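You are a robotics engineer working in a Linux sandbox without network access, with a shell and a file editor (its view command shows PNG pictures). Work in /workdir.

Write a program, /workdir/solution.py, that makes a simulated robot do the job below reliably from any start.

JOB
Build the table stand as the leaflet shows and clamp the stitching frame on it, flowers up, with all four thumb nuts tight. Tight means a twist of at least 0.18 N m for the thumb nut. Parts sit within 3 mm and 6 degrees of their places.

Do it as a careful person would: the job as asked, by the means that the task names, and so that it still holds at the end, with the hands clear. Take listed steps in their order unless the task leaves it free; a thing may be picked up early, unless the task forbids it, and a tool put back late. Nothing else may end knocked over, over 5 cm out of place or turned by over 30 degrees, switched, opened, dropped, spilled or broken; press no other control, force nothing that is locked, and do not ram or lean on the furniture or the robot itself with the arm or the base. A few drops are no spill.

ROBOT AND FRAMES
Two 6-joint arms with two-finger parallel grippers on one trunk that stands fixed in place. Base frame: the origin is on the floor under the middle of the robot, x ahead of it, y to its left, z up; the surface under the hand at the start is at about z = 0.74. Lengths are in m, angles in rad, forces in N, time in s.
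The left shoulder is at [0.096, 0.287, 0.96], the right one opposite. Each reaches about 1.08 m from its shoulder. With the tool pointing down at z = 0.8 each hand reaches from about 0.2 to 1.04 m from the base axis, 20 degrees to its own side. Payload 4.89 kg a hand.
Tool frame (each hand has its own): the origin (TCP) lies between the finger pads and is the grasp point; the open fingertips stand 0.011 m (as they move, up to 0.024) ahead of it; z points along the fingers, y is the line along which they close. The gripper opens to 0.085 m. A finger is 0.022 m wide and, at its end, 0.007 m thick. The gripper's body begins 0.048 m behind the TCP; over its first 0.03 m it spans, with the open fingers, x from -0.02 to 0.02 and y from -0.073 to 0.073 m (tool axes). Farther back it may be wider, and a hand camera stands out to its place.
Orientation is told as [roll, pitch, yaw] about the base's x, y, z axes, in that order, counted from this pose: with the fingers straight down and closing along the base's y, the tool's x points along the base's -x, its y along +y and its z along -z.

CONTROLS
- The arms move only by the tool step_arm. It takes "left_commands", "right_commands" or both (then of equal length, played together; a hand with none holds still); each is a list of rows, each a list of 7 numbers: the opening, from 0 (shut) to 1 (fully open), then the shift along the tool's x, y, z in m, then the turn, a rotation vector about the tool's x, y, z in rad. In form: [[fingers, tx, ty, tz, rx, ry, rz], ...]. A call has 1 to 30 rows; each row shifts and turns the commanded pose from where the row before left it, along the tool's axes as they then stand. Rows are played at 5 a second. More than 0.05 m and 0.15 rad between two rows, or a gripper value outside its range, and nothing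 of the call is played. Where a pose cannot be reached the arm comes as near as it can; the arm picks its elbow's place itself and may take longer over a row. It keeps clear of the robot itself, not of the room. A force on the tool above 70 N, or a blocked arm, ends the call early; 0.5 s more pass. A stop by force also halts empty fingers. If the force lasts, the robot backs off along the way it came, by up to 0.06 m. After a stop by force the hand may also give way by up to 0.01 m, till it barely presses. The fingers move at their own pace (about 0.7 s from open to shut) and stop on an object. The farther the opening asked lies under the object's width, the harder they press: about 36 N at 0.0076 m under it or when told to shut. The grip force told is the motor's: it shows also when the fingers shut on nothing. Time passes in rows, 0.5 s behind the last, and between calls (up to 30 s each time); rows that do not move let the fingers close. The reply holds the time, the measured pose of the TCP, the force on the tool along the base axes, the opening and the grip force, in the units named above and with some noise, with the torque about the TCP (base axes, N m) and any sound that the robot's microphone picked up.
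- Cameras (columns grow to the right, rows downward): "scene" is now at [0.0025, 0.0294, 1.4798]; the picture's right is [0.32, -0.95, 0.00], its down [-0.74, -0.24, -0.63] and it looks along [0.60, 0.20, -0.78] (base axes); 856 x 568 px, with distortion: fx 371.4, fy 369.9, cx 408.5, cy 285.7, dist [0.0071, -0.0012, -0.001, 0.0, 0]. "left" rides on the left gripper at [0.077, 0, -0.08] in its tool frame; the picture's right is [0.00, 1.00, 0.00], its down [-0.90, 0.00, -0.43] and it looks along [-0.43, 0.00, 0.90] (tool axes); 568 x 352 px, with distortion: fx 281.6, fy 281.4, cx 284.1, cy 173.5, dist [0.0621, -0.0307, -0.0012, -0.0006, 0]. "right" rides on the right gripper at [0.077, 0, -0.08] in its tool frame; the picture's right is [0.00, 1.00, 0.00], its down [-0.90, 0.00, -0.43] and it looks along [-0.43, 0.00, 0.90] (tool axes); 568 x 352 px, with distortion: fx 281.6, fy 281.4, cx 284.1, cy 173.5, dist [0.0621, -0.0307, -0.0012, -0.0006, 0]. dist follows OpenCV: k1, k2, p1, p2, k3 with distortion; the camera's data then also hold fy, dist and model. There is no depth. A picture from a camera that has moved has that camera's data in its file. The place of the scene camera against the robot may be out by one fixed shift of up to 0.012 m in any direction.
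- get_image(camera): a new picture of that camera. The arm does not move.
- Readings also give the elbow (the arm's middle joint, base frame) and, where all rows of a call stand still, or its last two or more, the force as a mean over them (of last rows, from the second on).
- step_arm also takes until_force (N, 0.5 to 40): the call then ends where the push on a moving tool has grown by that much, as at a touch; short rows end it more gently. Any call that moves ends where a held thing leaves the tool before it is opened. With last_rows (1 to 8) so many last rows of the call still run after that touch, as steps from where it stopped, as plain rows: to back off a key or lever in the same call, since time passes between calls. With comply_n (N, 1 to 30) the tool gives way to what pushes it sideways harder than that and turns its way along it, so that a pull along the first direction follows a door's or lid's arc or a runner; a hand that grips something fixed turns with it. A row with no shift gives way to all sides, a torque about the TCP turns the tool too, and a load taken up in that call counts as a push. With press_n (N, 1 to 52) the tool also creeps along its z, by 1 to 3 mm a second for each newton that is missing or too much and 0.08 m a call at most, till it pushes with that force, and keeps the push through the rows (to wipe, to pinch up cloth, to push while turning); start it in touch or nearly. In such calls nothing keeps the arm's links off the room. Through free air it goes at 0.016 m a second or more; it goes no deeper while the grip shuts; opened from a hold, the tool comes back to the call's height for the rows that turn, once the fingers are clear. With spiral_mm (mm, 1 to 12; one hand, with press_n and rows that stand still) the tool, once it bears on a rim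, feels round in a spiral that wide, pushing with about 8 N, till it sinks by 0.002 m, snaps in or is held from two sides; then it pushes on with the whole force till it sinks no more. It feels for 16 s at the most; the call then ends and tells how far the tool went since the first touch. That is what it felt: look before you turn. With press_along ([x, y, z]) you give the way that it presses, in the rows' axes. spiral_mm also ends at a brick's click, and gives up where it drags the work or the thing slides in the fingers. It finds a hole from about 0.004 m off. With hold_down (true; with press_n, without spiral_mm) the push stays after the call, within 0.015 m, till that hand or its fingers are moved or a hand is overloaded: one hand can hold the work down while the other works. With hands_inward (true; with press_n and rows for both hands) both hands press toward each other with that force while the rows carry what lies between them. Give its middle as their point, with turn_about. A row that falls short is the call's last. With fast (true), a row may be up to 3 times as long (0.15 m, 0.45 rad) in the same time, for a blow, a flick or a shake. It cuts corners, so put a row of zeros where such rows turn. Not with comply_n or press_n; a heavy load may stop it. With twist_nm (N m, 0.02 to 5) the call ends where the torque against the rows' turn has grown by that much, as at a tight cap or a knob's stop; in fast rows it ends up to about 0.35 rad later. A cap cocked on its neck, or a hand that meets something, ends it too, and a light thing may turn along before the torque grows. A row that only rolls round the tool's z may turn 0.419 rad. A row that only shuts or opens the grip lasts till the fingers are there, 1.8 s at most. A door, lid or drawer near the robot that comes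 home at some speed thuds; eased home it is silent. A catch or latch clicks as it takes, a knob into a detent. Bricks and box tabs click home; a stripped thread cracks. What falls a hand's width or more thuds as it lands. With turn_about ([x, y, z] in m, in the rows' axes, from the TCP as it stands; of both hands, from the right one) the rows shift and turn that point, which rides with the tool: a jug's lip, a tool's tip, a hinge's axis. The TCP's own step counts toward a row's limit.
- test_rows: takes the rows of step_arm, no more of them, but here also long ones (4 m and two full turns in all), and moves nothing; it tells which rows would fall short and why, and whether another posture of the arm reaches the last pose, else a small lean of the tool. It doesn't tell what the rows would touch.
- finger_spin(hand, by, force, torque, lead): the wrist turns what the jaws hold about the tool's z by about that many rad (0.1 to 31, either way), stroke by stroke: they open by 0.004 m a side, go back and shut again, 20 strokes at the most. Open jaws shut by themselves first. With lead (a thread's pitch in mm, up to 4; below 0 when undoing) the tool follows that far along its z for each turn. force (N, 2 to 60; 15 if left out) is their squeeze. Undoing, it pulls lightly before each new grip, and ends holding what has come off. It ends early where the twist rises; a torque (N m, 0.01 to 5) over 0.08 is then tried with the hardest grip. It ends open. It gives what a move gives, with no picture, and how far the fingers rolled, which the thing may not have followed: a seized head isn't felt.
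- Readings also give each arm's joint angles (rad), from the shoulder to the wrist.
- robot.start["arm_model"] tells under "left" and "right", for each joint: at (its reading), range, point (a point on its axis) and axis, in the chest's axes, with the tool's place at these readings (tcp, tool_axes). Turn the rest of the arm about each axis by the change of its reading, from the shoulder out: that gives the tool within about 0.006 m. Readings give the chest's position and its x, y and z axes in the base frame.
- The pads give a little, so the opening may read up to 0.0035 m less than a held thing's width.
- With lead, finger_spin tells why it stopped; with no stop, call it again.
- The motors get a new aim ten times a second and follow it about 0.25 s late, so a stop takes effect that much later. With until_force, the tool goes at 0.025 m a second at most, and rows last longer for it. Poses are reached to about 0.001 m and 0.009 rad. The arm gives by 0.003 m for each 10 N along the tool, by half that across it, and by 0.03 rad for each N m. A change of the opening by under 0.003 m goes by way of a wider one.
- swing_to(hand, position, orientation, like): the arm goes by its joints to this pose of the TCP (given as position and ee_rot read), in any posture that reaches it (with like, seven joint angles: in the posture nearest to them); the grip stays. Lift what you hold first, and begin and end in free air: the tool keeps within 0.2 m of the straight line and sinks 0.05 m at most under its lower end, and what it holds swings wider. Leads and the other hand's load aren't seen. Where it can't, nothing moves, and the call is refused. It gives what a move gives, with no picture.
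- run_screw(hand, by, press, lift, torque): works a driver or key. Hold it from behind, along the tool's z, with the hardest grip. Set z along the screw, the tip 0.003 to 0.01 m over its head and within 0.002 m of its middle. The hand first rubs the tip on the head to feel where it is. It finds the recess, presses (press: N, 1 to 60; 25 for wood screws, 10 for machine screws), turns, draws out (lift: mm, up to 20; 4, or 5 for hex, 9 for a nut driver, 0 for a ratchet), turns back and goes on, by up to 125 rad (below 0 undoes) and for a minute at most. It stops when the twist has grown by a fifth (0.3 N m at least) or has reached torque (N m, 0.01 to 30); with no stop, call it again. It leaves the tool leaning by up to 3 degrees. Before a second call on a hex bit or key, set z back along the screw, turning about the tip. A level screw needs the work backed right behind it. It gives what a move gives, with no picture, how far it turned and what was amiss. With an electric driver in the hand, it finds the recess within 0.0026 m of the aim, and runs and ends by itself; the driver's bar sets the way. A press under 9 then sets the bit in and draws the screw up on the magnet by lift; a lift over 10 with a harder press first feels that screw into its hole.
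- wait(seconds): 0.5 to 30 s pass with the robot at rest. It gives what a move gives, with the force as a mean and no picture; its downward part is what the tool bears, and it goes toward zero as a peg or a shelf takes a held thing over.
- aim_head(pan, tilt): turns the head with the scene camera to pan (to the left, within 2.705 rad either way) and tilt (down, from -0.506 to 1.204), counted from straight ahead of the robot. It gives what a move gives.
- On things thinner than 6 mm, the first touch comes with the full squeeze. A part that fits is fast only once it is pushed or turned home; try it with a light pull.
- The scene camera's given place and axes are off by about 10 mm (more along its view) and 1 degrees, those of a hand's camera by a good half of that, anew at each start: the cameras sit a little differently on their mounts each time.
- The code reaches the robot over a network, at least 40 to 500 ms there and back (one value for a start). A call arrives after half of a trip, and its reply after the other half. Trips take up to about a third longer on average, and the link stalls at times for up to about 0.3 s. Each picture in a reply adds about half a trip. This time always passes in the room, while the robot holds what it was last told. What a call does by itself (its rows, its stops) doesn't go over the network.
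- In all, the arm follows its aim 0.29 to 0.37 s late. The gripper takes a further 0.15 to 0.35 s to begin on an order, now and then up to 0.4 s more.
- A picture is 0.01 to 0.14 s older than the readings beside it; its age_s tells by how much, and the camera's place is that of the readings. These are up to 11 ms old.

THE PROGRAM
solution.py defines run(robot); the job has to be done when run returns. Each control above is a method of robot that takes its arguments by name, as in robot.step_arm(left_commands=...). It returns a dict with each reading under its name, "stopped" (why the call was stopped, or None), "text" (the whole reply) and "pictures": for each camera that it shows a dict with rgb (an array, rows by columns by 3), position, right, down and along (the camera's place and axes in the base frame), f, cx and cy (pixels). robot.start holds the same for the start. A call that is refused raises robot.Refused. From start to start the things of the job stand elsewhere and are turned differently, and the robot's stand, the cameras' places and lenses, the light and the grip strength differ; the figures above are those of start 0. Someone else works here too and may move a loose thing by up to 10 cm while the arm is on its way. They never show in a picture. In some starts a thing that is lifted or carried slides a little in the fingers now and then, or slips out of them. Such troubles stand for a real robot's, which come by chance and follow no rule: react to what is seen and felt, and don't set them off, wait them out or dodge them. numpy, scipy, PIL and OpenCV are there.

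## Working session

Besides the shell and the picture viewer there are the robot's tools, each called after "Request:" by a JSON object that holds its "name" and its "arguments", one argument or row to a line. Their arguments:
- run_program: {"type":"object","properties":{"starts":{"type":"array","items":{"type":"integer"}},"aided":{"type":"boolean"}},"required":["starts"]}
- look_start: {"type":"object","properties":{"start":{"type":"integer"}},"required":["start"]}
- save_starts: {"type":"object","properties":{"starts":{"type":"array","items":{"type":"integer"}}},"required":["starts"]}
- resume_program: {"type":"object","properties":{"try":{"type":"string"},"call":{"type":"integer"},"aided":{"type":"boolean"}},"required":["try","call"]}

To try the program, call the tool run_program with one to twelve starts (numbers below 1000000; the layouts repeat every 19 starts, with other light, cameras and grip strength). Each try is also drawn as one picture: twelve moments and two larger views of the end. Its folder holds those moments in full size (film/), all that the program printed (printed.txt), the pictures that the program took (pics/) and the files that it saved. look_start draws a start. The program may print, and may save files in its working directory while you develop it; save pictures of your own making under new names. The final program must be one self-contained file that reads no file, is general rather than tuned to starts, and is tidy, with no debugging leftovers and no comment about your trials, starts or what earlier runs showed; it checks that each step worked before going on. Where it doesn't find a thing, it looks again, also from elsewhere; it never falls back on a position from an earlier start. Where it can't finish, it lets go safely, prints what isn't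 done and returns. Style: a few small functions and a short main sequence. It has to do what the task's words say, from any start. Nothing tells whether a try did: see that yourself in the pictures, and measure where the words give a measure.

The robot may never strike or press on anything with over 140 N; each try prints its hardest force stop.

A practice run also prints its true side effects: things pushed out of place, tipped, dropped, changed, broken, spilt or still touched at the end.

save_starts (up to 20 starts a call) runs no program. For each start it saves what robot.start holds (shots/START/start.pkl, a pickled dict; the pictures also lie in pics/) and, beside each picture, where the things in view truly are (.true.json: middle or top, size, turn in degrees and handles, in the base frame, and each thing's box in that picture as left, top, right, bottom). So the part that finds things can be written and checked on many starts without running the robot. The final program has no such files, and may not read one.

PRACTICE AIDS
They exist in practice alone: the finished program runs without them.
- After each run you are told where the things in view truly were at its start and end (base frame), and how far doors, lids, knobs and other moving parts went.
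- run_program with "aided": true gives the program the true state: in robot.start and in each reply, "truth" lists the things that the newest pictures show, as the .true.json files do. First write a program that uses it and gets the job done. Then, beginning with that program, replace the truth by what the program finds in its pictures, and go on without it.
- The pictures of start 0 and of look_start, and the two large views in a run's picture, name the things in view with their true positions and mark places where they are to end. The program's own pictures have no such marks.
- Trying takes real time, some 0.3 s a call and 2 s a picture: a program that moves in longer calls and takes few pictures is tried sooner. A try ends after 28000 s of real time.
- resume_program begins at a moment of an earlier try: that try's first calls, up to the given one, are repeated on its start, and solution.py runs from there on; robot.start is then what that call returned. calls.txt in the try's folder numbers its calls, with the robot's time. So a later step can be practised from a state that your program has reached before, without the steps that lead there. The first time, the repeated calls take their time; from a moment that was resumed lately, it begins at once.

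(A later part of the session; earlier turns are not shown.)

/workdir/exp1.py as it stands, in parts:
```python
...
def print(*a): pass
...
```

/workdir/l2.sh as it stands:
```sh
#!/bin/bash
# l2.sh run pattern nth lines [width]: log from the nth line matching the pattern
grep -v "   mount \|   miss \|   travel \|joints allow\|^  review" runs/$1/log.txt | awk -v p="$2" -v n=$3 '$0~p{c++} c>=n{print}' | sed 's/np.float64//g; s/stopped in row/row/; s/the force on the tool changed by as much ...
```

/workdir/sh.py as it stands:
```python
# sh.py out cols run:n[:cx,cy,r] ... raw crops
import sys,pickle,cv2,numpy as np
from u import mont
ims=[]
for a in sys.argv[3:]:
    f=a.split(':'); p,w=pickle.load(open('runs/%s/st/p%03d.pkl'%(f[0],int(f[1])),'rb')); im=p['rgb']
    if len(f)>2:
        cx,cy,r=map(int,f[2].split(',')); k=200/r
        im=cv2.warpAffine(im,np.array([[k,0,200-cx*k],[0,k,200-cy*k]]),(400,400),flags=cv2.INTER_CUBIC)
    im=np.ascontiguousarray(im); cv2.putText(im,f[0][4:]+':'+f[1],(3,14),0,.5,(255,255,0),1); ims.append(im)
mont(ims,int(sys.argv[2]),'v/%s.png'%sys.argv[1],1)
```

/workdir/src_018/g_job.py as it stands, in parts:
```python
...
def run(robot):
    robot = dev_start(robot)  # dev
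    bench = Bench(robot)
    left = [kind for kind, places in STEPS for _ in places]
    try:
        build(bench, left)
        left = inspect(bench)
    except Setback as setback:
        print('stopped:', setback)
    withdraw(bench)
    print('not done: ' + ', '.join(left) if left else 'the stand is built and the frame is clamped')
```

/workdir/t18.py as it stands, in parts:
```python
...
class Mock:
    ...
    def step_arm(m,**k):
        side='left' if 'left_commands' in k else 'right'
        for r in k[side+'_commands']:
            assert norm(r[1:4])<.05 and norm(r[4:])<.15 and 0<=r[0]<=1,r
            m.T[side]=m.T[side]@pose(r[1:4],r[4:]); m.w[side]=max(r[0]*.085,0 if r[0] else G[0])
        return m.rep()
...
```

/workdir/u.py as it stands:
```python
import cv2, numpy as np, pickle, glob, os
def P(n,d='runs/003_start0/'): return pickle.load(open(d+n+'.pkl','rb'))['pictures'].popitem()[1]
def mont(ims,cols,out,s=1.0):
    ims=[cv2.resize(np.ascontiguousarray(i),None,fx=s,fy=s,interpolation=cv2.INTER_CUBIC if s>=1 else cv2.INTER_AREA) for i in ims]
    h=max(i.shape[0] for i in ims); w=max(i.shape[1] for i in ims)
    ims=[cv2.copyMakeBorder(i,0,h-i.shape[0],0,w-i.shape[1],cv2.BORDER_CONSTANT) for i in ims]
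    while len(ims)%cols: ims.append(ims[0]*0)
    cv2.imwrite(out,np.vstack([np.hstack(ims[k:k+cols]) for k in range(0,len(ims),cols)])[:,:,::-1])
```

```bash
cd /workdir; python tab.py 018 1000; for s in 48 2 52; do echo == $s; grep "^    spin\|SETBACK" runs/018_start$s/log.txt | sed "s/'fingers rolled: //; s/'stopped: //; s/it turns too hard, or the strokes slip, at about/SLIP/; s/the twist at the wrist rose to the torque asked for/TQ/" | cut -c1-150; done; for d in runs/018*; do echo $d $(grep gripped $d/log.txt | awk '{print $NF}' | head -8); done
```

```text
== 018_start2
 | dishL. | pincL I78[-1,0,3,0,0,0]. | legL S69[1,-1,0,0,0,3]. | legL S74[1,-1,0,0,0,3]. | legL S73[1,-1,0,0,0,3]. | legL. | barL. | barL. | framL. | clamL. P56 | clamL... P59 | clamL.. P54 | clamL. P55 | nutLooooooooo !<the nut does not get tight>ooooooo !<the nut does not get tight>ooooooo !<the nut does not get tight>
== 018_start39
 | dishR. | pincL* S54 I73[-3,0,1,0,7,0]. | pincR S68[0,0,-2,3,-1,0] !<the right arm was stopped: stopped in ro> | pincR I73[-1,0,2,0,0,0]. P57[-3,1,0,0,0,0] | legR. | legL st89(1.1). | legL. | legL. | barL. | barL. | framL. | clamL S86[-2,1,0,0,0,1]. P59 | clamL. | clamL. | clamL. P59 | nutLooo | nutLooo | nutL S72[0,-2,0,0,0,0]ooo | nutLooo | postL. | cardR. P55
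== 018_start42
 | dishL. | pincL. | legL. | legL. | legL. | legL S69[2,-1,0,0,0,3]. | barL !<the left arm was stopped: stopped in row> | barL. | barL. | framL I72[0,0,8,1,0,0]. | clamL. P55 | clamL. P56 | clamL. P57 | clamR. P58 | nutL st70(0.9)ooo | nutLooo | nutLooo | nutLooo | postL S82[2,0,0,0,0,0] I68[0,0,0,0,-4,0]......@......@ I68[1,0,0,0,3,0]..... | cardL. P77[2,0,0,0,0,0] P80[1,-1,0,0,0,-3] P52[2,0,0,0,0,0] P56 P58
== 018_start44
 | dishL. | pincR. | legL st86(1.0). | legL. | legL... | legL. | barL. | barL st79(0.9). | framL. | clamL... P58 | clamL......@. | clamL. | clamL.... | nutLooo | nutLoo st69(0.9)o | nutLooo | nutLooo | postL st67(1.1). | cardL S71[-1,-2,0,0,0,0]. P86[-1,1,0,0,0,3] P51 P56 P74[-2,0,-2,0,1,-1]
== 018_start47
 | dishL. | pincL. | legL. | legL S75[2,0,0,0,0,2]. | legL. | legL S77[2,0,0,0,0,2]. | barL. | barL. | framL I70[0,0,9,1,0,0]. | clamL. | clamL. | clamL. | clamL. P57 | nutLooo | nutLooo | nutLooo | nutLoooo | postL. | cardL S59[2,-4,0,0,0,2]. P59[0,-3,0,0,0,-2] P58
== 018_start48
 | dishL !<the left arm was stopped: stopped in row> | dishL...... | pincR S76[-2,-1,0,0,0,0]. | legL. | legL I54. | legL S77[-1,1,0,0,0,3]. | legL S75[-2,1,0,0,0,0]. | barL.. | barL.. | framL. | clamL. P57 | clamL. P57 | clamL.... | clamL. | nutLooooooooo !<the nut does not get tight>ooooooo !<the nut does not get tight>oooooo
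== 018_start49
 | dishL. | pincR st54(1.1)......@ | legL S70[0,-1,0,0,0,3] st92(1.3).. | legL I53. | legL. | legL I54. | barL. | barL I36[0,0,2,0,-5,0] st4(0.7) I40 st4(0.5).. P22[2,-5,0,0,0,2] !<the side bar does not sit in its place> !<no side bar can be taken> !<no side bar can be taken> !<no side bar can be taken> !<no side bar can be taken> !<no side bar can be taken>
== 018_start50
 | dishL !<the left arm was stopped: stopped in row> | dishL. | pincL S75[-2,1,0,0,0,0].... | legL... | legL. | legR. | legL. | barL I82[0,0,4,0,2,0]. | barL !<the side bar slipped out> | barL !<the side bar slipped out> | barL. | framL I71[-1,0,4,0,0,0]... | clamL. P59 | clamL. | clamL. | clamL. | nutLooo | nutL st76(1.0)ooo | nutLooo | nutLooo | postL. | cardR S79[2,-2,0,0,0,0]. P59 P80[-1,0,0,0,0,-3] P76[-2,0,-1,-1,0,0]
== 018_start51
 | dishL. | pincR S69[0,2,0,0,0,0] st69(1.6)...... | legL S16[3,0,0,0,0,7] !<the leg is not where it was> !<no leg can be taken> !<no leg can be taken> !<no leg can be taken> !<no leg can be taken> !<no leg can be taken>
== 018_start52
 | dishL. | pincR.. | legL. | legL. | legL I59......@ I62[-1,0,0,0,3,0] I67[2,0,0,0,1,0]......@......@ | legL. | barL. | barL I81[0,0,3,0,2,0]. | framL. | clamL. | clamL. P55 | clamL. | clamL I83[-2,0,2,0,5,0]. P47[0,-1,0,0,0,3] | nutLooooooooo !<the nut does not get tight>ooooooo !<the nut does not get tight>ooooooo !<the nut does not get tight>
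== 018_start53
 | dishL. | pincL...... | legL. | legL. | legR I53. | legR I54. | barL... | barL st76(1.5)... P85[-2,0,0,0,0,0] | framL I71[0,0,8,-2,0,0] st71(1.3). | clamL. P55 | clamL. | clamL...... | clamR. | nutLoo st62(1.1)o | nutLooo | nutLooo | nutLoo P58o | postR. | cardR. P55[2,-1,0,0,0,-1] P59 P59 P77[-1,0,-2,0,1,0]
== 018_start55
 | dishL. | pincL. | legL. | legL. | legL. | legL. | barL. | barL. | framL. | clamL. P54 | clamL. P54 | clamL. P57 | clamL. P46 | nutLooo | nutLooo | nutLooo | nutLooo | postL. | cardL S75[-1,-2,0,0,0,0]. P75[-1,1,0,0,0,-3] P50[0,1,0,0,0,-3] P58 P55
== 48
SETBACK the left arm was stopped: stopped in row 4 (left hand): the force on the tool changed by as much as was asked; the commanded pose now lies on 
    spin [774.6, 84.9, 922.1, -179.2, -0.1, 178.5] [-0.4 -0.4  0.3] 0.0392 729.0 [15.499', 'strokes: 7']
    spin [775.0, 85.1, 918.5, -179.0, 0.2, 177.8] [-0.4  0.5 -0.2] 0.0386 793.7 [15.499', 'strokes: 7']
    spin [774.4, 85.9, 916.1, 179.8, -0.2, 11.3] [-0.6  0.4  0. ] 0.0387 891.4 [15.533', 'strokes: 6']
    spin [773.9, 85.1, 917.2, -179.9, -0.5, 11.1] [ 0.1 -0.6  0. ] 0.039 958.0 [12.392', 'strokes: 6']
    spin [775.6, 85.7, 916.5, -179.7, 0.2, 11.7] [-0.9 -1.  -0.2] 0.039 1031.1 [15.533', 'strokes: 6']
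    spin [775.6, 85.5, 915.6, -179.8, 0.8, 12.1] [0.3 0.3 0.6] 0.039 1104.8 [15.533', 'strokes: 6']
    spin [774.5, 86.0, 915.6, 179.8, -0.2, 12.2] [-0.1  0.5 -0.9] 0.039 1178.8 [15.533', 'strokes: 6']
    spin [774.9, 85.6, 916.7, 179.9, -1.2, 12.8] [ 0.3 -0.2  0.1] 0.039 1252.2 [15.533', 'strokes: 6']
    spin [775.1, 85.5, 915.7, -179.9, 0.4, 11.6] [ 0.1 -0.2  0.2] 0.039 1313.9 [12.392', 'strokes: 5']
SETBACK the nut does not get tight
    spin [774.3, 85.2, 918.4, -179.8, -0.2, 12.1] [-0.1 -0.1 -0.1] 0.039 1433.6 [15.533', 'strokes: 6']
    spin [774.4, 85.4, 915.4, -179.9, 0.1, 12.8] [0.  0.6 0.1] 0.039 1505.2 [15.533', 'strokes: 6']
    spin [774.2, 85.2, 916.3, 179.9, 0.4, 12.8] [-0.5 -0.1  0.3] 0.0399 1576.1 [15.533', 'strokes: 6']
    spin [773.6, 84.9, 915.7, 179.7, -0.1, 12.7] [-0.4 -0.5  0. ] 0.0399 1647.4 [15.533', 'strokes: 6']
    spin [774.7, 85.3, 915.8, 180.0, 0.5, 12.7] [-0.6  0.3 -0.3] 0.0399 1719.9 [15.533', 'strokes: 6']
    spin [774.3, 85.0, 916.3, 179.7, 0.4, 13.0] [ 0.4  0.  -0.8] 0.0399 1793.2 [15.533', 'strokes: 6']
    spin [774.9, 84.7, 915.0, -179.9, 0.4, 11.7] [0.  0.3 0.6] 0.0399 1867.2 [15.533', 'strokes: 6']
SETBACK the nut does not get tight
    spin [774.8, 85.2, 915.7, 179.8, 0.5, 11.8] [-0.2  0.1 -0.3] 0.0399 1976.8 [12.392', 'strokes: 5']
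    spin [774.8, 85.5, 915.8, 179.7, 0.3, 11.5] [-0.4  0.7  0.3] 0.0399 2050.8 [15.533', 'strokes: 6']
    spin [775.6, 86.9, 915.8, 179.6, 0.2, 12.7] [ 0.8 -0.2 -0.1] 0.0399 2123.5 [15.533', 'strokes: 6']
    spin [774.5, 86.3, 916.2, -179.8, -0.4, 11.0] [-0.6 -0.2  0.3] 0.0399 2185.4 [12.392', 'strokes: 5']
    spin [774.5, 85.6, 916.1, 180.0, 0.7, 12.2] [ 0.  -0.2  0.7] 0.0399 2257.3 [15.533', 'strokes: 6']
    spin [774.6, 85.3, 916.5, 179.9, -0.5, 12.2] [ 0.7 -0.2 -0.1] 0.0399 2328.6 [15.533', 'strokes: 6']
== 2
    spin [679.2, 155.0, 919.5, 179.3, 0.8, 178.0] [ 0.5 -0.2 -0.1] 0.0386 645.0 [15.499', 'strokes: 7']
    spin [679.6, 155.1, 915.5, 179.9, 0.5, 178.5] [-0.4 -0.2 -0.4] 0.0398 710.1 [15.499', 'strokes: 7']
    spin [679.5, 152.7, 915.7, -179.3, 1.2, 17.9] [-0.4  0.6  0.8] 0.0393 809.1 [15.708', 'strokes: 6']
    spin [680.6, 154.4, 915.9, 179.9, 0.2, 16.8] [0.1 0.9 0. ] 0.0393 883.1 [15.708', 'strokes: 6']
    spin [679.9, 154.2, 916.0, 179.9, 0.3, 17.3] [-0.8  0.   0.7] 0.04 956.0 [15.708', 'strokes: 6']
    spin [680.3, 155.0, 916.4, 179.6, -0.1, 17.4] [-0.4 -0.6 -0.2] 0.04 1017.5 [12.566', 'strokes: 5']
    spin [680.3, 154.0, 915.9, -179.7, 0.4, 16.9] [ 0.2  0.2 -0.1] 0.0392 1079.2 [12.566', 'strokes: 5']
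    spin [680.1, 154.2, 916.5, -179.9, 0.0, 17.8] [-0.8  0.5  0.1] 0.04 1141.0 [12.566', 'strokes: 5']
    spin [679.8, 153.4, 915.8, -179.6, 0.4, 17.2] [ 0.7 -0.2 -0.4] 0.0388 1214.9 [15.708', 'strokes: 6']
SETBACK the nut does not get tight
    spin [679.9, 154.3, 916.6, -179.8, 0.8, 21.6] [ 0.8  0.6 -0.1] 0.039 1337.5 [15.882', 'strokes: 6']
    spin [679.7, 154.0, 915.5, -179.9, 0.6, 21.7] [-0.2 -0.4  0.4] 0.039 1411.3 [15.882', 'strokes: 6']
    spin [680.1, 154.7, 917.2, 179.9, 0.3, 21.3] [-0.6 -0.6 -0.4] 0.039 1483.3 [15.882', 'strokes: 6']
    spin [679.9, 153.8, 915.4, -179.7, -0.2, 21.7] [-0.8  0.4 -0.8] 0.039 1557.7 [15.882', 'strokes: 6']
    spin [680.0, 154.1, 915.5, -179.8, 0.2, 22.4] [0.3 0.4 0.8] 0.039 1631.8 [15.882', 'strokes: 6']
    spin [679.9, 154.0, 915.5, -179.7, 0.6, 21.9] [-0.2  0.5  1. ] 0.039 1705.9 [15.882', 'strokes: 6']
    spin [680.3, 154.6, 917.1, 179.9, 0.1, 21.3] [-1.  -0.2  0.6] 0.039 1767.3 [12.741', 'strokes: 5']
SETBACK the nut does not get tight
    spin [679.8, 154.5, 916.9, 179.7, 0.4, 22.4] [-0.9 -0.4  0.6] 0.0388 1891.7 [15.882', 'strokes: 6']
    spin [680.2, 154.5, 916.3, 179.9, -0.4, 22.2] [-0.4  0.6  0.2] 0.0388 1953.4 [12.741', 'strokes: 5']
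    spin [679.9, 155.3, 915.8, 179.7, -0.5, 22.1] [ 0.9  0.  -0.7] 0.0388 2015.7 [12.741', 'strokes: 5']
    spin [679.9, 154.1, 916.1, -179.8, 0.1, 21.3] [-1.4 -0.2  0. ] 0.0388 2077.4 [12.741', 'strokes: 5']
    spin [680.2, 154.4, 916.3, -179.8, 0.2, 22.4] [-0.6  0.2 -0.4] 0.0388 2149.6 [15.882', 'strokes: 6']
    spin [679.9, 153.9, 914.9, -179.9, -0.2, 21.6] [-0.8  0.6  0. ] 0.0388 2222.7 [15.882', 'strokes: 6']
    spin [680.1, 154.2, 916.4, -179.7, 0.2, 22.0] [-0.5 -0.4  0. ] 0.0388 2294.7 [15.882', 'strokes: 6']
SETBACK the nut does not get tight
== 52
    spin [741.2, 151.6, 920.1, -179.9, -0.2, 177.0] [-0.6  0.6 -0.4] 0.0387 800.1 [15.499', 'strokes: 7']
    spin [741.3, 151.9, 917.7, 179.8, -1.0, 176.5] [ 0.2  0.1 -0.5] 0.0387 867.8 [15.499', 'strokes: 7']
    spin [741.4, 152.1, 917.9, 179.7, 0.8, 15.7] [-0.2 -0.4 -0.4] 0.0393 965.9 [15.708', 'strokes: 6']
    spin [742.1, 152.2, 916.8, 179.8, 0.2, 15.7] [ 0.5 -0.1 -0.5] 0.0401 1029.0 [12.566', 'strokes: 5']
    spin [741.6, 151.4, 915.7, 180.0, 0.6, 14.8] [-0.1  0.1 -0.6] 0.0401 1091.3 [12.566', 'strokes: 5']
    spin [741.6, 152.0, 917.2, 179.8, 0.5, 15.4] [-0.1  0.3 -0.8] 0.039 1155.0 [12.566', 'strokes: 5']
    spin [741.1, 148.9, 916.3, -179.6, 0.6, 15.6] [ 0.8  0.5 -0.2] 0.0401 1218.4 [12.566', 'strokes: 5']
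    spin [741.4, 151.2, 916.9, 180.0, 0.2, 15.3] [ 0.  -1.1 -0.1] 0.0387 1281.2 [12.566', 'strokes: 5']
    spin [741.3, 150.2, 916.2, -179.5, 0.9, 16.2] [ 0.3  0.4 -1. ] 0.0387 1356.5 [15.708', 'strokes: 6']
SETBACK the nut does not get tight
    spin [740.9, 149.7, 917.9, -179.8, 0.4, 20.1] [-0.8 -1.   0.7] 0.039 1464.7 [12.741', 'strokes: 5']
    spin [742.1, 151.4, 917.1, 179.8, 0.2, 19.8] [0.4 1.  0.1] 0.039 1525.9 [12.741', 'strokes: 5']
    spin [742.6, 152.6, 917.1, 179.6, 0.3, 19.7] [-0.1  0.6  0.2] 0.039 1587.4 [12.741', 'strokes: 5']
    spin [742.5, 152.8, 916.8, 179.8, -0.3, 20.6] [ 0.1  0.2 -0.2] 0.039 1661.9 [15.882', 'strokes: 6']
    spin [742.8, 151.9, 916.6, -179.7, -0.3, 20.1] [ 0.5 -0.2  0. ] 0.039 1725.0 [12.741', 'strokes: 5']
    spin [741.8, 151.3, 917.0, -179.8, -0.4, 19.6] [-0.2  0.  -0.4] 0.039 1788.5 [12.741', 'strokes: 5']
    spin [741.8, 151.3, 917.0, -179.9, -0.5, 20.4] [-0.3 -0.6 -0.1] 0.039 1850.3 [12.741', 'strokes: 5']
SETBACK the nut does not get tight
    spin [742.4, 151.4, 917.8, -179.5, 0.1, 21.3] [ 0.1 -0.6  1.3] 0.0389 1958.0 [12.741', 'strokes: 5']
    spin [743.3, 152.5, 917.2, -179.8, 0.0, 20.1] [ 0.2 -0.1 -0.5] 0.0389 2020.4 [12.741', 'strokes: 5']
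    spin [741.2, 151.4, 916.2, 180.0, -0.4, 20.5] [-0.5  0.  -0.8] 0.0389 2084.1 [12.741', 'strokes: 5']
    spin [742.2, 153.6, 916.6, 179.7, 0.5, 20.5] [ 0.1 -0.5  0.3] 0.0394 2148.6 [12.741', 'strokes: 5']
    spin [741.5, 150.8, 916.4, -179.9, -0.2, 19.8] [ 0.3 -0.7 -0.1] 0.0394 2214.5 [12.741', 'strokes: 6']
    spin [742.2, 151.0, 916.2, -179.5, 0.4, 20.0] [0.6 0.  0.1] 0.0394 2278.7 [12.741', 'strokes: 5']
    spin [742.0, 150.5, 916.8, -179.9, 0.1, 20.7] [-0.2  0.1  0.8] 0.0389 2342.6 [12.741', 'strokes: 5']
SETBACK the nut does not get tight
runs/018_start2 20.5 20.6 21.3 20.8 20.5 20.6 20.5 20.9
runs/018_start39 44.1 43.4 43.4 43.6 43.8 43.8 44.1 43.4
runs/018_start42 28.4 28.7 29.0 28.5 29.4 28.9 28.9 28.7
runs/018_start44 38.0 38.0 38.1 37.9 37.6 38.6 37.9 37.5
runs/018_start47 19.1 24.1 23.6 23.4 23.6 23.4 23.8 23.7
runs/018_start48 20.8 20.8 20.7 20.9 20.8 21.0 21.1 20.4
runs/018_start49 22.0 26.9 26.6 27.2 26.8 27.2 26.8 27.0
runs/018_start50 23.7 28.5 28.9 28.8 28.8 28.6 29.2 28.5
runs/018_start51 33.8 33.8
runs/018_start52 17.9 23.0 22.9 22.8 22.9 22.9 22.7 23.2
runs/018_start53 28.8 28.9 28.5 28.6 28.9 28.6 28.3 29.0
runs/018_start55 24.4 29.8 30.0 29.7 29.2 30.3 29.3 29.6
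```

```bash
cd /workdir && grep -n "finger_spin" runs/018_start2/calls.txt | head -3 | cut -c1-200; cat > solution.py <<'E'
import numpy as np
def run(robot):
    def step(rows,tag='',**k):
        r=robot.step_arm(left_commands=rows,**k)
        if tag: print(tag,'yaw %.3f'%r['left_ee_rot'][2],'z %.4f'%r['left_position'][2],'M',r['left_ft_torque'][2],'F',r['left_force'],'g',r['left_finger_force'],r['left_gripper_width'],(r['stopped'] or '')[:60],[l for l in r['text'].split('\n') if 'heard' in l])
        return r
    W=.036/.085
    roll=lambda g,a,n:[[g,0,0,0,0,0,a]]*n
    print([l for l in robot.start['text'].split('\n') if 'allow' in l])
    step(roll(W,-.3,5))
    for s in range(3):
        step(roll(0,0,1),'shut')
        for k in range(7):
            r=step(roll(0,.1,4),'roll')
        step(roll(W,0,1)); step(roll(W,-.4,7))
    for tw in (.15,.18,.2,.22,.25,.3):
        step(roll(0,0,1)); r=step(roll(0,.05,16),'tw%.2f'%tw,twist_nm=tw); step(roll(0,0,3),'  hold')
        step(roll(W,0,1)); step(roll(W,-.2,2))
    step(roll(0,0,1)); step(roll(0,.4,3),'fast',twist_nm=.2); step(roll(W,0,1)); step(roll(W,-.4,3))
    # press and twist
    step([[W,0,0,-.01,0,0,0]]*2); g=.013/.085; step(roll(g,0,2),'over')
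    step([[g,0,0,.002,0,0,0]]*12,'touch',until_force=4)
    for n in (15,30):
        step(roll(g,0,3),'press',press_n=n)
        step(roll(g,.05,10),'ptw',press_n=n)
        step(roll(g,.05,10),'ptw.2',press_n=n,twist_nm=.1)
    step([[g,0,0,-.01,0,0,0]]*4)
E
```

```text
242:242 645.0 s finger_spin
244:244 710.1 s finger_spin
257:257 809.1 s finger_spin
```

```bash
cd /workdir && ./l2.sh 018_start51 '^pincushion' 1 32 220; echo; ./l2.sh 018_start49 '^side bar' 2 40 200
```

```text
pincushion [55, -112, 9, 0, 0, 0] True 1.47 right [975.4, -64.1, 739.5, 0, 0, -7.7] [10.1, -0, 41.9, 155.8, -6.3, -103.6] 0.058 
<p24 c59>  seen 0.69 [-0, 1.7, 0, 0, 0, 0]
  gripped 40.2 of 40.0 [-0.3 -0.2  0.8] 168.8 33.8
   TEXT step_arm ['right hand out of reach, approached as far as the arm can: row 4 (row 4: joint 3 at its end (1 is at the shoulder); short by 0.041 m and 0.0 rad)']
<p25 c64>  in hand 0.75 [-0.9, 0, 0.8, -0, 0, 0] of 0.66 0.75 0.77
  tip 0.69 18 [ 0.05  0.12 -0.01]
  stand 0.69 200 [-1.61, -0.5, 0, 0, 0, -0.09]
  seat 0.68 342 [-0.03, 0.12, 0, 0, 0, -0.01]
    peck 0 [1.08, 0.27, 10.93, 0, -0.46, -0.06] F [ 1.4 -0.3  5.3] M [-0.02 -0.08 -0.09] 182.0
    peck 1 [-0.32, -0.23, 12.23, -0, -0.23, 0.02] F [-1.5 -1.2  9. ] M [0.03 0.04 0.03] 185.5
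    peck 2 [1.68, 0.17, 10.73, -0, -0.31, -0.01] F [0.8 1.  4.5] M [ 0.07 -0.03  0.  ] 189.0
    peck 3 [0.98, 0.97, 11.13, 0, -0.46, -0.06] F [ 1.5 -0.3  5.5] M [ 0.01 -0.09 -0.04] 192.6
    peck 4 [-0.72, -1.23, 12.63, -0.04, -0.27, -0.01] F [-1.1 -1.7  8. ] M [-0.01  0.03  0.04] 196.1
    peck 5 [1.98, 0.37, 7.73, -0.12, -0.34, -0.06] F [2.8 0.2 0.2] M [ 0.03 -0.08 -0.02] 199.6
    lower [0.8, -0.13, -0.47, -0.12, -0.34, -0.06] [2.7 1.  1.2] [ 0.03 -0.12  0.  ] 201.7
<p26 c80>  placed pincushion 0.75 [1.1, 0.1, 0, 0, 0, -0] of 0.75 0.73
==== call 80 cpu 47 real 341
leg [115, 97, 7, 0, 0, 0] True 0.17 left [754, 6, 744.5, 0, 0, 91.2] [-0, 0, 103.1, 180, 0, 180] 0.042 
<p27 c83>  seen 0.16 [2.7, 0.1, 0, 0, 0, 7]
SETBACK the leg is not where it was
<p28 c89><p29 c91><p30 c93><p31 c95>  search leg rack 11 []
  search post rack 11 []
  search holder 11 []
  search thumb nut 11 []
<p32 c98><p33 c100><p34 c102><p35 c104><p36 c106><p37 c108><p38 c111><p39 c113><p40 c115><p41 c117><p42 c119><p43 c121>  search leg rack 11 []
  search post rack 11 []
  search holder 11 []
  search thumb nut 11 []
SETBACK no leg can be taken
<p44 c126><p45 c128><p46 c130><p47 c132>  search leg rack 11 []
  search post rack 11 []
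  search holder 11 []

side bar [-120, 0, 112, 0, 0, 180] True 0.3 left [729.2, 563, 738.9, 0, 0, -95.9] [-15, 0, 25.8, 180, 0, 90] 0.057 
<p42 c166>  seen 0.81 [0.3, 0.4, 0, 0, 0, -0]
  gripped 38.7 of 39.0 [ 0.5 -0.5 -0.2] 444.8 27.0
<p43 c171>  in hand 0.36 [0.3, 0.2, 2.2, -0, -5.1, 0.3] of 0.25 0.26 0.36
  stand 0.04 219 [-0.33, -0.71, 0, 0, 0, -0.02]
<p44 c174><p45 c176><p46 c178><p47 c180><p48 c182>  in hand 0.4 [-0.2, -0, -0.3, -0, 0, 0.1] of 0.38 0.4 0.39
  stand 0.04 251 [0.5, 0.13, 0, 0, 0, -0.05]
  seat 0.0 0 [-0, -0, 0, 0, 0, -0]
    peck 0 [0.82, 0.76, 39.04, -0.55, 0.11, -0.52] F [-0.1  0.3  1.9] M [-0.27  0.03 -0.03] 484.4
    peck 1 [1.12, 0.06, 36.84, 0.02, -0.01, -0.4] F [ 0.2  0.8 -1. ] M [ 0.01  0.02 -0.01] 488.2
    lower [0.37, 1.66, -2.26, 0.02, -0.01, -0.4] [-0.6  0.4 -1.8] [ 0.04 -0.01  0.05] 492.5
<p49 c190>  placed side bar 0.22 [2, -5.2, 0, 0, 0, 2] of 0.22 0.15
SETBACK the side bar does not sit in its place
<p50 c196><p51 c198><p52 c200><p53 c202>  search board 2 [(0.63, [560, 172, 739, 0, 0, -1])]
  recall side bar board 0.22 [-5.5, 1.9, -10.1, -0.8, 6, -0]
  search side bar 11 []
<p54 c205><p55 c207><p56 c209><p57 c211><p58 c213><p59 c215><p60 c218><p61 c220><p62 c222><p63 c224><p64 c226><p65 c228>  recall side bar board 0.22 [-5.4, 2, -10.2, -0.8, 5.5, -0]
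  search side bar 11 []
SETBACK no side bar can be taken
<p66 c233><p67 c235><p68 c237><p69 c239>  recall side bar board 0.14 [0.2, 4.1, -13, -6.2, -9.6, -0.1]
  search side bar 11 []
<p70 c242><p71 c244><p72 c246><p73 c248><p74 c250><p75 c252><p76 c255><p77 c257><p78 c259><p79 c261><p80 c263><p81 c265>  recall side bar board 0.26 [-1.3, 5.4, -8.1, -3, -6.4, 0.1]
  search side bar 11 []
SETBACK no side bar can be taken
<p82 c270><p83 c272><p84 c274><p85 c276>  recall side bar board 0.15 [1.3, -1.6, -13.9, -5.3, -7.8, -0.2]
  search side bar 11 []
<p86 c279><p87 c281><p88 c283><p89 c285><p90 c287><p91 c289><p92 c292><p93 c294><p94 c296><p95 c298><p96 c300><p97 c302>  recall side bar board 0.2 [-3.1, 1.4, 3, -8.9, -4.7, -0.2]
  search side bar 11 []
SETBACK no side bar can be taken
<p98 c307><p99 c309><p100 c311><p101 c313>  recall side bar board 0.14 [1.8, -0.6, 23.4, -4.3, -5.9, -1.5]
  search side bar 11 []
<p102 c316><p103 c318><p104 c320><p105 c322><p106 c324><p107 c326><p108 c329><p109 c331><p110 c333><p111 c335><p112 c337><p113 c339>  recall side bar board 0.2 [0.7, 4.2, 27.6, -2.1, -14.2, 0]
  search side bar 11 []
SETBACK no side bar can be taken
<p114 c344><p115 c346><p116 c348><p117 c350>  recall side bar board 0.15 [3.8, -0, 28.4, -4.8, -7.3, -1.5]
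  search side bar 11 []
<p118 c353><p119 c355><p120 c357><p121 c359><p122 c361><p123 c363><p124 c366><p125 c368><p126 c370><p127 c372><p128 c374><p129 c376>  recall side bar board 0.22 [-2.8, 3.4, 2.7, -10.4, -1.8, -0.5]
  search side bar 11 []
SETBACK no side bar can be taken
```

View /workdir/runs/018_start51/film.png

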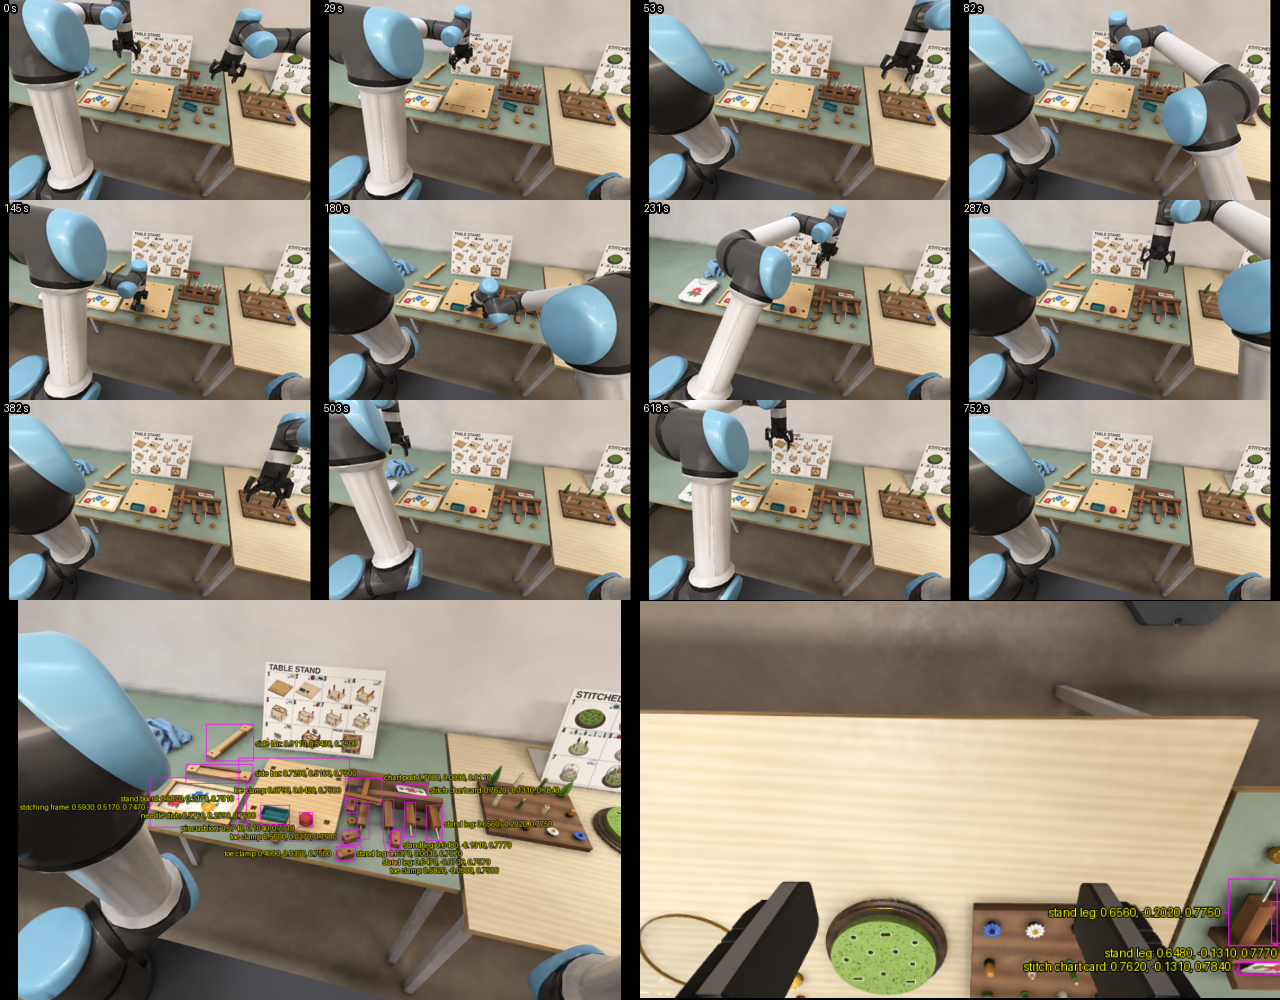

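```bash
cd /workdir && awk '/^pincushion/{c++} c>=1' runs/018_start51/log.txt | grep "travel\|miss\|TEXT" | head -9 | cut -c1-150; awk '/^side bar/{c++} c>=2' runs/018_start49/log.txt | grep "review\|SETBACK\|travel\|search" | head -50 | cut -c1-120; python sh.py a 3 018_start49:43 018_start49:44 018_start49:45 018_start49:46 018_start49:47 018_start49:48
```

```text
   travel left 0.871 spare 0.183
      miss [-0.47  0.07 -0.56] [ 0.    0.11 -0.29] 0.79
   travel right 0.85 spare 0.031
      miss [0.4  1.32 1.41] [0.13 0.06 0.09] 0.91
      miss [-0.16 -1.24 -0.02] [ 0.09 -0.04 -0.08] 0.51
      miss [ 0.32 -0.61  0.29] [ 0.09 -0.04 -0.08] 0.36
   travel right 0.972 spare -0.012
   TEXT step_arm ['right hand out of reach, approached as far as the arm can: row 4 (row 4: joint 3 at its end (1 is at the shoulder); short by 0.041 
      miss [ 403.39 -228.76   68.1 ] [ 0.1  -0.07 23.09] 0.77
   travel left 0.88 spare 0.205
   travel left 0.855 spare 0.215
   travel left 0.97 spare 0.229
   travel left 0.97 spare 0.156
   travel left 0.96 spare 0.156
   travel left 0.96 spare 0.233
  review leg rack 0.79 [4.1, -1.5, 0.0, 0.0, 0.0, 0.5]
  review post rack 0.52 [5.4, -0.4, 0.0, 0.0, 0.0, 0.8]
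  review frame 0.81 [0.2, -0.1, 0.0, 0.0, 0.0, -0.0]
  review holder 0.62 [-1.5, -0.3, 0.0, 0.0, 0.0, 1.0]
  review toe clamp 0.66 [-0.6, -1.0, 0.0, 0.0, 0.0, -1.6]
  review toe clamp 0.77 [0.6, 1.3, 0.0, 0.0, 0.0, -0.3]
  review toe clamp 0.76 [-0.5, -0.4, 0.0, 0.0, 0.0, -0.0]
  review thumb nut 0.77 [-0.6, -0.6, 0.0, 0.0, 0.0, -1.3]
  review thumb nut 0.76 [-0.4, -1.0, 0.0, 0.0, 0.0, -1.4]
  review thumb nut 0.72 [-0.3, -0.3, 0.0, 0.0, 0.0, 2.8]
   travel left 0.97 spare 0.226
SETBACK the side bar does not sit in its place
   travel left 0.97 spare 0.222
   travel left 0.97 spare 0.151
   travel left 0.96 spare 0.151
   travel left 0.96 spare 0.226
  review board 0.06 [0.5, -2.2, 0.0, 0.0, 0.0, -1.2]
  review leg rack 0.73 [0.1, 0.2, 0.0, 0.0, 0.0, -0.0]
  review post rack 0.55 [-0.4, 0.1, 0.0, 0.0, 0.0, -0.0]
  review frame 0.83 [-0.2, 0.2, 0.0, 0.0, 0.0, -0.1]
  review holder 0.62 [-0.1, 2.9, 0.0, 0.0, 0.0, 9.9]
  review toe clamp 0.6 [-0.3, 0.2, 0.0, 0.0, 0.0, 0.6]
  review toe clamp 0.72 [0.6, -1.3, 0.0, 0.0, 0.0, -1.1]
  review toe clamp 0.55 [0.2, -0.2, 0.0, 0.0, 0.0, -0.0]
  review thumb nut 0.78 [0.3, 0.1, 0.0, 0.0, 0.0, -1.4]
  review thumb nut 0.64 [0.4, 0.8, 0.0, 0.0, 0.0, 8.5]
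  review thumb nut 0.75 [-0.1, 0.1, 0.0, 0.0, 0.0, -9.5]
  search board 2 [(0.63, [560.0, 172.0, 739.0, 0.0, 0.0, -1.0])]
  search side bar 11 []
   travel left 0.97 spare 0.182
   travel right 1.045 spare 0.24
   travel right 1.047 spare 0.167
   travel right 1.051 spare 0.109
   travel right 1.063 spare 0.028
   travel right 1.051 spare 0.028
   travel right 1.045 spare 0.081
   travel right 1.044 spare 0.163
   travel left 1.045 spare 0.234
   travel left 1.041 spare 0.165
   travel left 1.053 spare 0.106
   travel left 1.062 spare 0.105
   travel left 1.051 spare 0.109
   travel left 1.045 spare 0.168
  review board 0.66 [0.0, 0.0, 0.0, 0.0, 0.0, 0.0]
```

View /workdir/v/a.png

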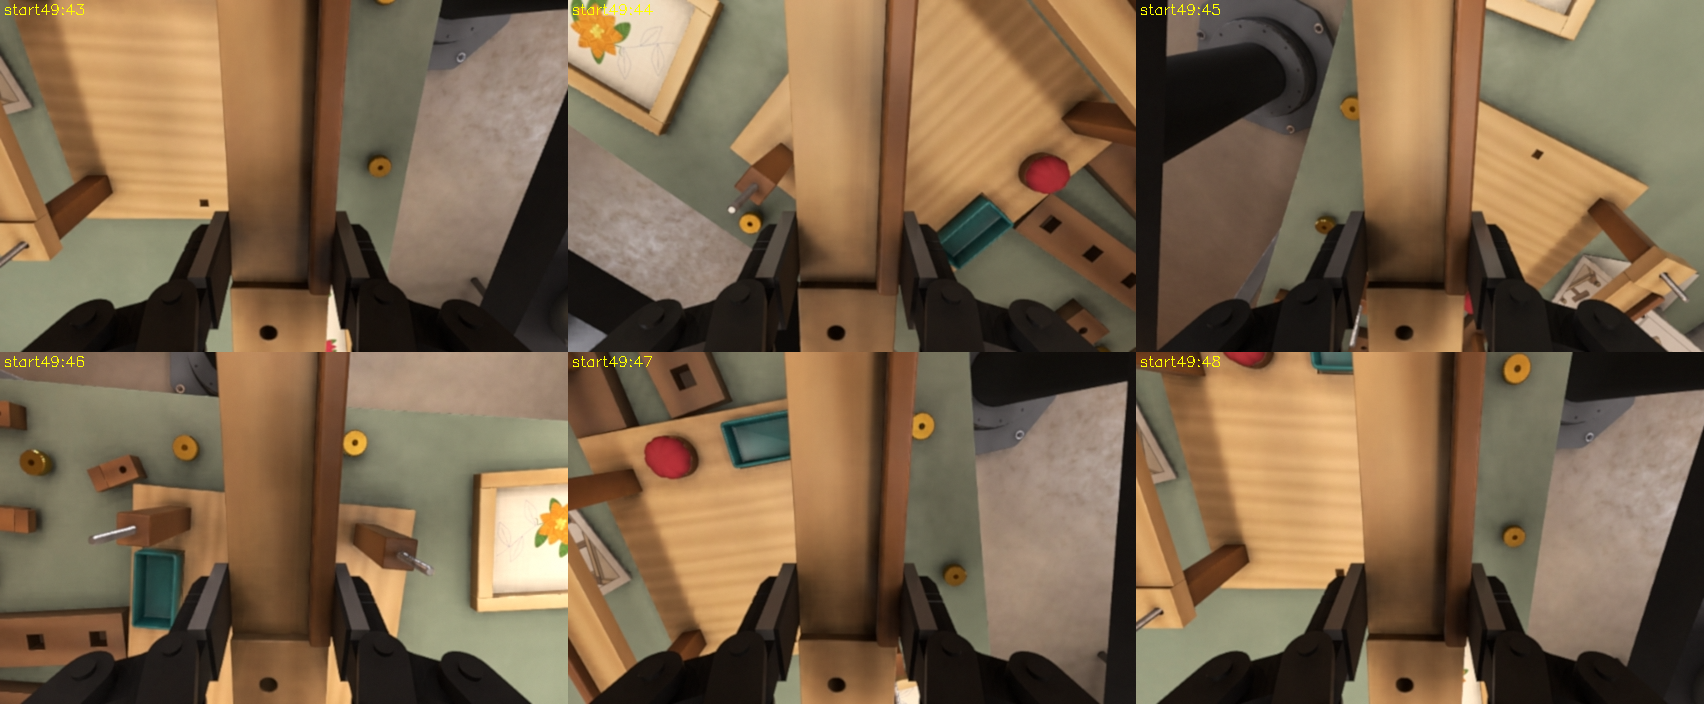

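Request:
{"name": "resume_program", "arguments": {
  "try": "018_start2",
  "call": 256,
  "aided": true
}}

```text
start 2: the program ran to its end; ended at 749 s after 75 calls; force stops 0; side effects: fs leg3 is still touched; picture: runs/019_start2/film.png
truly, at the start (base frame, m): stand board middle [0.579, 0.267, 0.751], turned -88.0 degrees; stand leg middle [0.599, 0.074, 0.819], turned -91.0 degrees; toe clamp middle [0.387, 0.07, 0.75], turned -11.0 degrees; stand leg middle [0.598, 0.007, 0.819], turned -91.0 degrees; toe clamp middle [0.351, 0.182, 0.75], turned -18.0 degrees; stand leg middle [0.597, -0.059, 0.819], turned -91.0 degrees; toe clamp middle [0.446, -0.057, 0.75], turned -38.0 degrees; stand leg middle [0.596, -0.126, 0.819], turned -91.0 degrees; toe clamp middle [0.441, -0.172, 0.75], turned -77.0 degrees; side bar middle [0.597, 0.577, 0.75], turned -6.0 degrees; side bar middle [0.742, 0.568, 0.75], turned -178.0 degrees; stitching frame middle [0.451, 0.579, 0.747], turned -90.0 degrees; needle dish middle [0.511, 0.054, 0.752], turned -68.0 degrees; pincushion middle [0.365, -0.17, 0.762], turned -13.0 degrees; chart post middle [0.705, 0.006, 0.823], turned -101.0 degrees; stitch chart card middle [0.678, -0.126, 0.78], turned -101.0 degrees
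truly, at the end (base frame, m): stand board middle [0.579, 0.267, 0.751], turned -88.0 degrees; stand leg middle [0.478, 0.379, 0.821], turned 91.0 degrees; toe clamp middle [0.387, 0.07, 0.75], turned -11.0 degrees; stand leg middle [0.485, 0.149, 0.821], turned -178.0 degrees; toe clamp middle [0.351, 0.182, 0.75], turned -18.0 degrees; stand leg middle [0.672, 0.385, 0.821], turned -178.0 degrees; toe clamp middle [0.446, -0.057, 0.75], turned -38.0 degrees; stand leg middle [0.679, 0.154, 0.821], turned -178.0 degrees; toe clamp middle [0.441, -0.172, 0.75], turned -77.0 degrees; side bar middle [0.582, 0.147, 0.862], turned -88.0 degrees; side bar middle [0.569, 0.468, 0.755], turned -79.0 degrees; stitching frame middle [0.451, 0.58, 0.747], turned -89.0 degrees; needle dish middle [0.465, 0.304, 0.768], turned -88.0 degrees; pincushion middle [0.468, 0.209, 0.771], turned -115.0 degrees; chart post middle [0.705, 0.006, 0.823], turned -101.0 degrees; stitch chart card middle [0.678, -0.126, 0.78], turned -101.0 degrees
-0.1, 0.5] g 16.6 0.0001  []
roll yaw -0.873 z 0.9493 M 0.03 F [-0.1, -0.9, 0.2] g 17.0 0.0001  []
roll yaw -1.265 z 0.9495 M 0.0 F [0.5, 0.2, -0.5] g 17.1 0.0001  []
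roll yaw -1.669 z 0.9495 M 0.01 F [0.4, 0.4, 0.1] g 17.6 0.0001  []
roll yaw -2.070 z 0.9491 M -0.01 F [-0.4, 0.1, -0.2] g 17.3 0.0001  []
roll yaw -2.470 z 0.9493 M 0.0 F [0.8, -0.9, -0.2] g 17.2 0.0001  []
roll yaw -2.868 z 0.9496 M 0.0 F [-0.4, 0.2, 0.1] g 16.9 0.0001  []
roll yaw 3.011 z 0.9496 M 0.01 F [0.1, 0.2, -0.8] g 17.0 0.0001  []
shut yaw -0.470 z 0.9497 M -0.03 F [-0.3, 0.0, 0.0] g 16.8 0.0001  []
roll yaw -0.867 z 0.9497 M 0.0 F [0.1, -0.3, 0.2] g 16.1 0.0001  []
roll yaw -1.271 z 0.9497 M 0.04 F [0.0, 0.4, 0.0] g 16.7 0.0001  []
roll yaw -1.667 z 0.9495 M -0.01 F [-0.5, 0.2, 0.0] g 17.1 0.0001  []
roll yaw -2.069 z 0.9497 M 0.01 F [-0.1, 0.7, 0.2] g 16.6 0.0001  []
roll yaw -2.466 z 0.9496 M 0.0 F [-0.4, -0.3, -0.7] g 16.6 0.0001  []
roll yaw -2.868 z 0.9496 M 0.0 F [0.0, -0.1, 0.3] g 16.8 0.0001  []
roll yaw 3.016 z 0.9495 M -0.01 F [-0.1, 0.6, 0.7] g 17.0 0.0001  []
tw0.15 yaw -1.266 z 0.9492 M 0.0 F [-1.0, 0.0, -0.2] g 16.6 0.0001  []
  hold yaw -1.266 z 0.9493 M 0.02 F [0.5, 0.0, 0.0] g 17.0 0.0001  []
tw0.18 yaw -1.665 z 0.9490 M 0.0 F [0.7, 0.2, 0.6] g 17.2 0.0  []
  hold yaw -1.665 z 0.9491 M 0.02 F [0.1, 0.7, -0.6] g 17.0 0.0  []
tw0.20 yaw -2.065 z 0.9490 M 0.03 F [0.2, 0.1, 0.4] g 16.9 0.0  []
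  hold yaw -2.063 z 0.9491 M -0.02 F [-0.2, 0.2, 0.3] g 16.7 0.0  []
tw0.22 yaw -2.461 z 0.9494 M 0.01 F [-0.1, -0.5, 0.2] g 16.8 0.0  []
  hold yaw -2.461 z 0.9496 M 0.05 F [0.2, -0.7, 0.3] g 17.0 0.0  []
tw0.25 yaw -2.862 z 0.9496 M -0.02 F [0.0, 0.1, -0.1] g 17.1 0.0  []
  hold yaw -2.862 z 0.9496 M 0.04 F [0.7, 0.2, -0.4] g 17.2 0.0  []
tw0.30 yaw 3.025 z 0.9493 M 0.0 F [0.3, -0.2, 1.2] g 17.4 0.0  []
  hold yaw 3.025 z 0.9493 M -0.02 F [0.5, 0.3, -0.4] g 16.7 0.0  []
fast yaw 3.012 z 0.9495 M -0.03 F [0.4, -0.2, 0.4] g 17.3 0.0  []
over yaw -2.074 z 0.9693 M 0.01 F [-0.3, 0.9, 0.0] g 0.1 0.0127  []
touch yaw -2.074 z 0.9455 M -0.02 F [-0.7, 0.8, 0.2] g 0.0 0.0127  []
press yaw -2.074 z 0.9273 M -0.01 F [-0.6, -0.1, -0.6] g 0.1 0.0127  []
ptw yaw -2.562 z 0.8921 M 0.18 F [-1.8, 0.1, 14.4] g 1.6 0.0133  []
ptw.2 yaw -3.064 z 0.8921 M 0.14 F [0.0, -0.4, 13.9] g 0.6 0.0134  []
press yaw -3.066 z 0.8920 M 0.11 F [-3.4, 1.4, 30.9] g 1.1 0.0134  []
ptw yaw 3.019 z 0.8921 M 0.25 F [-3.1, 0.0, 30.9] g 0.7 0.013  []
ptw.2 yaw 3.016 z 0.8920 M 0.27 F [-2.2, 2.3, 30.0] g 1.1 0.013  []
```

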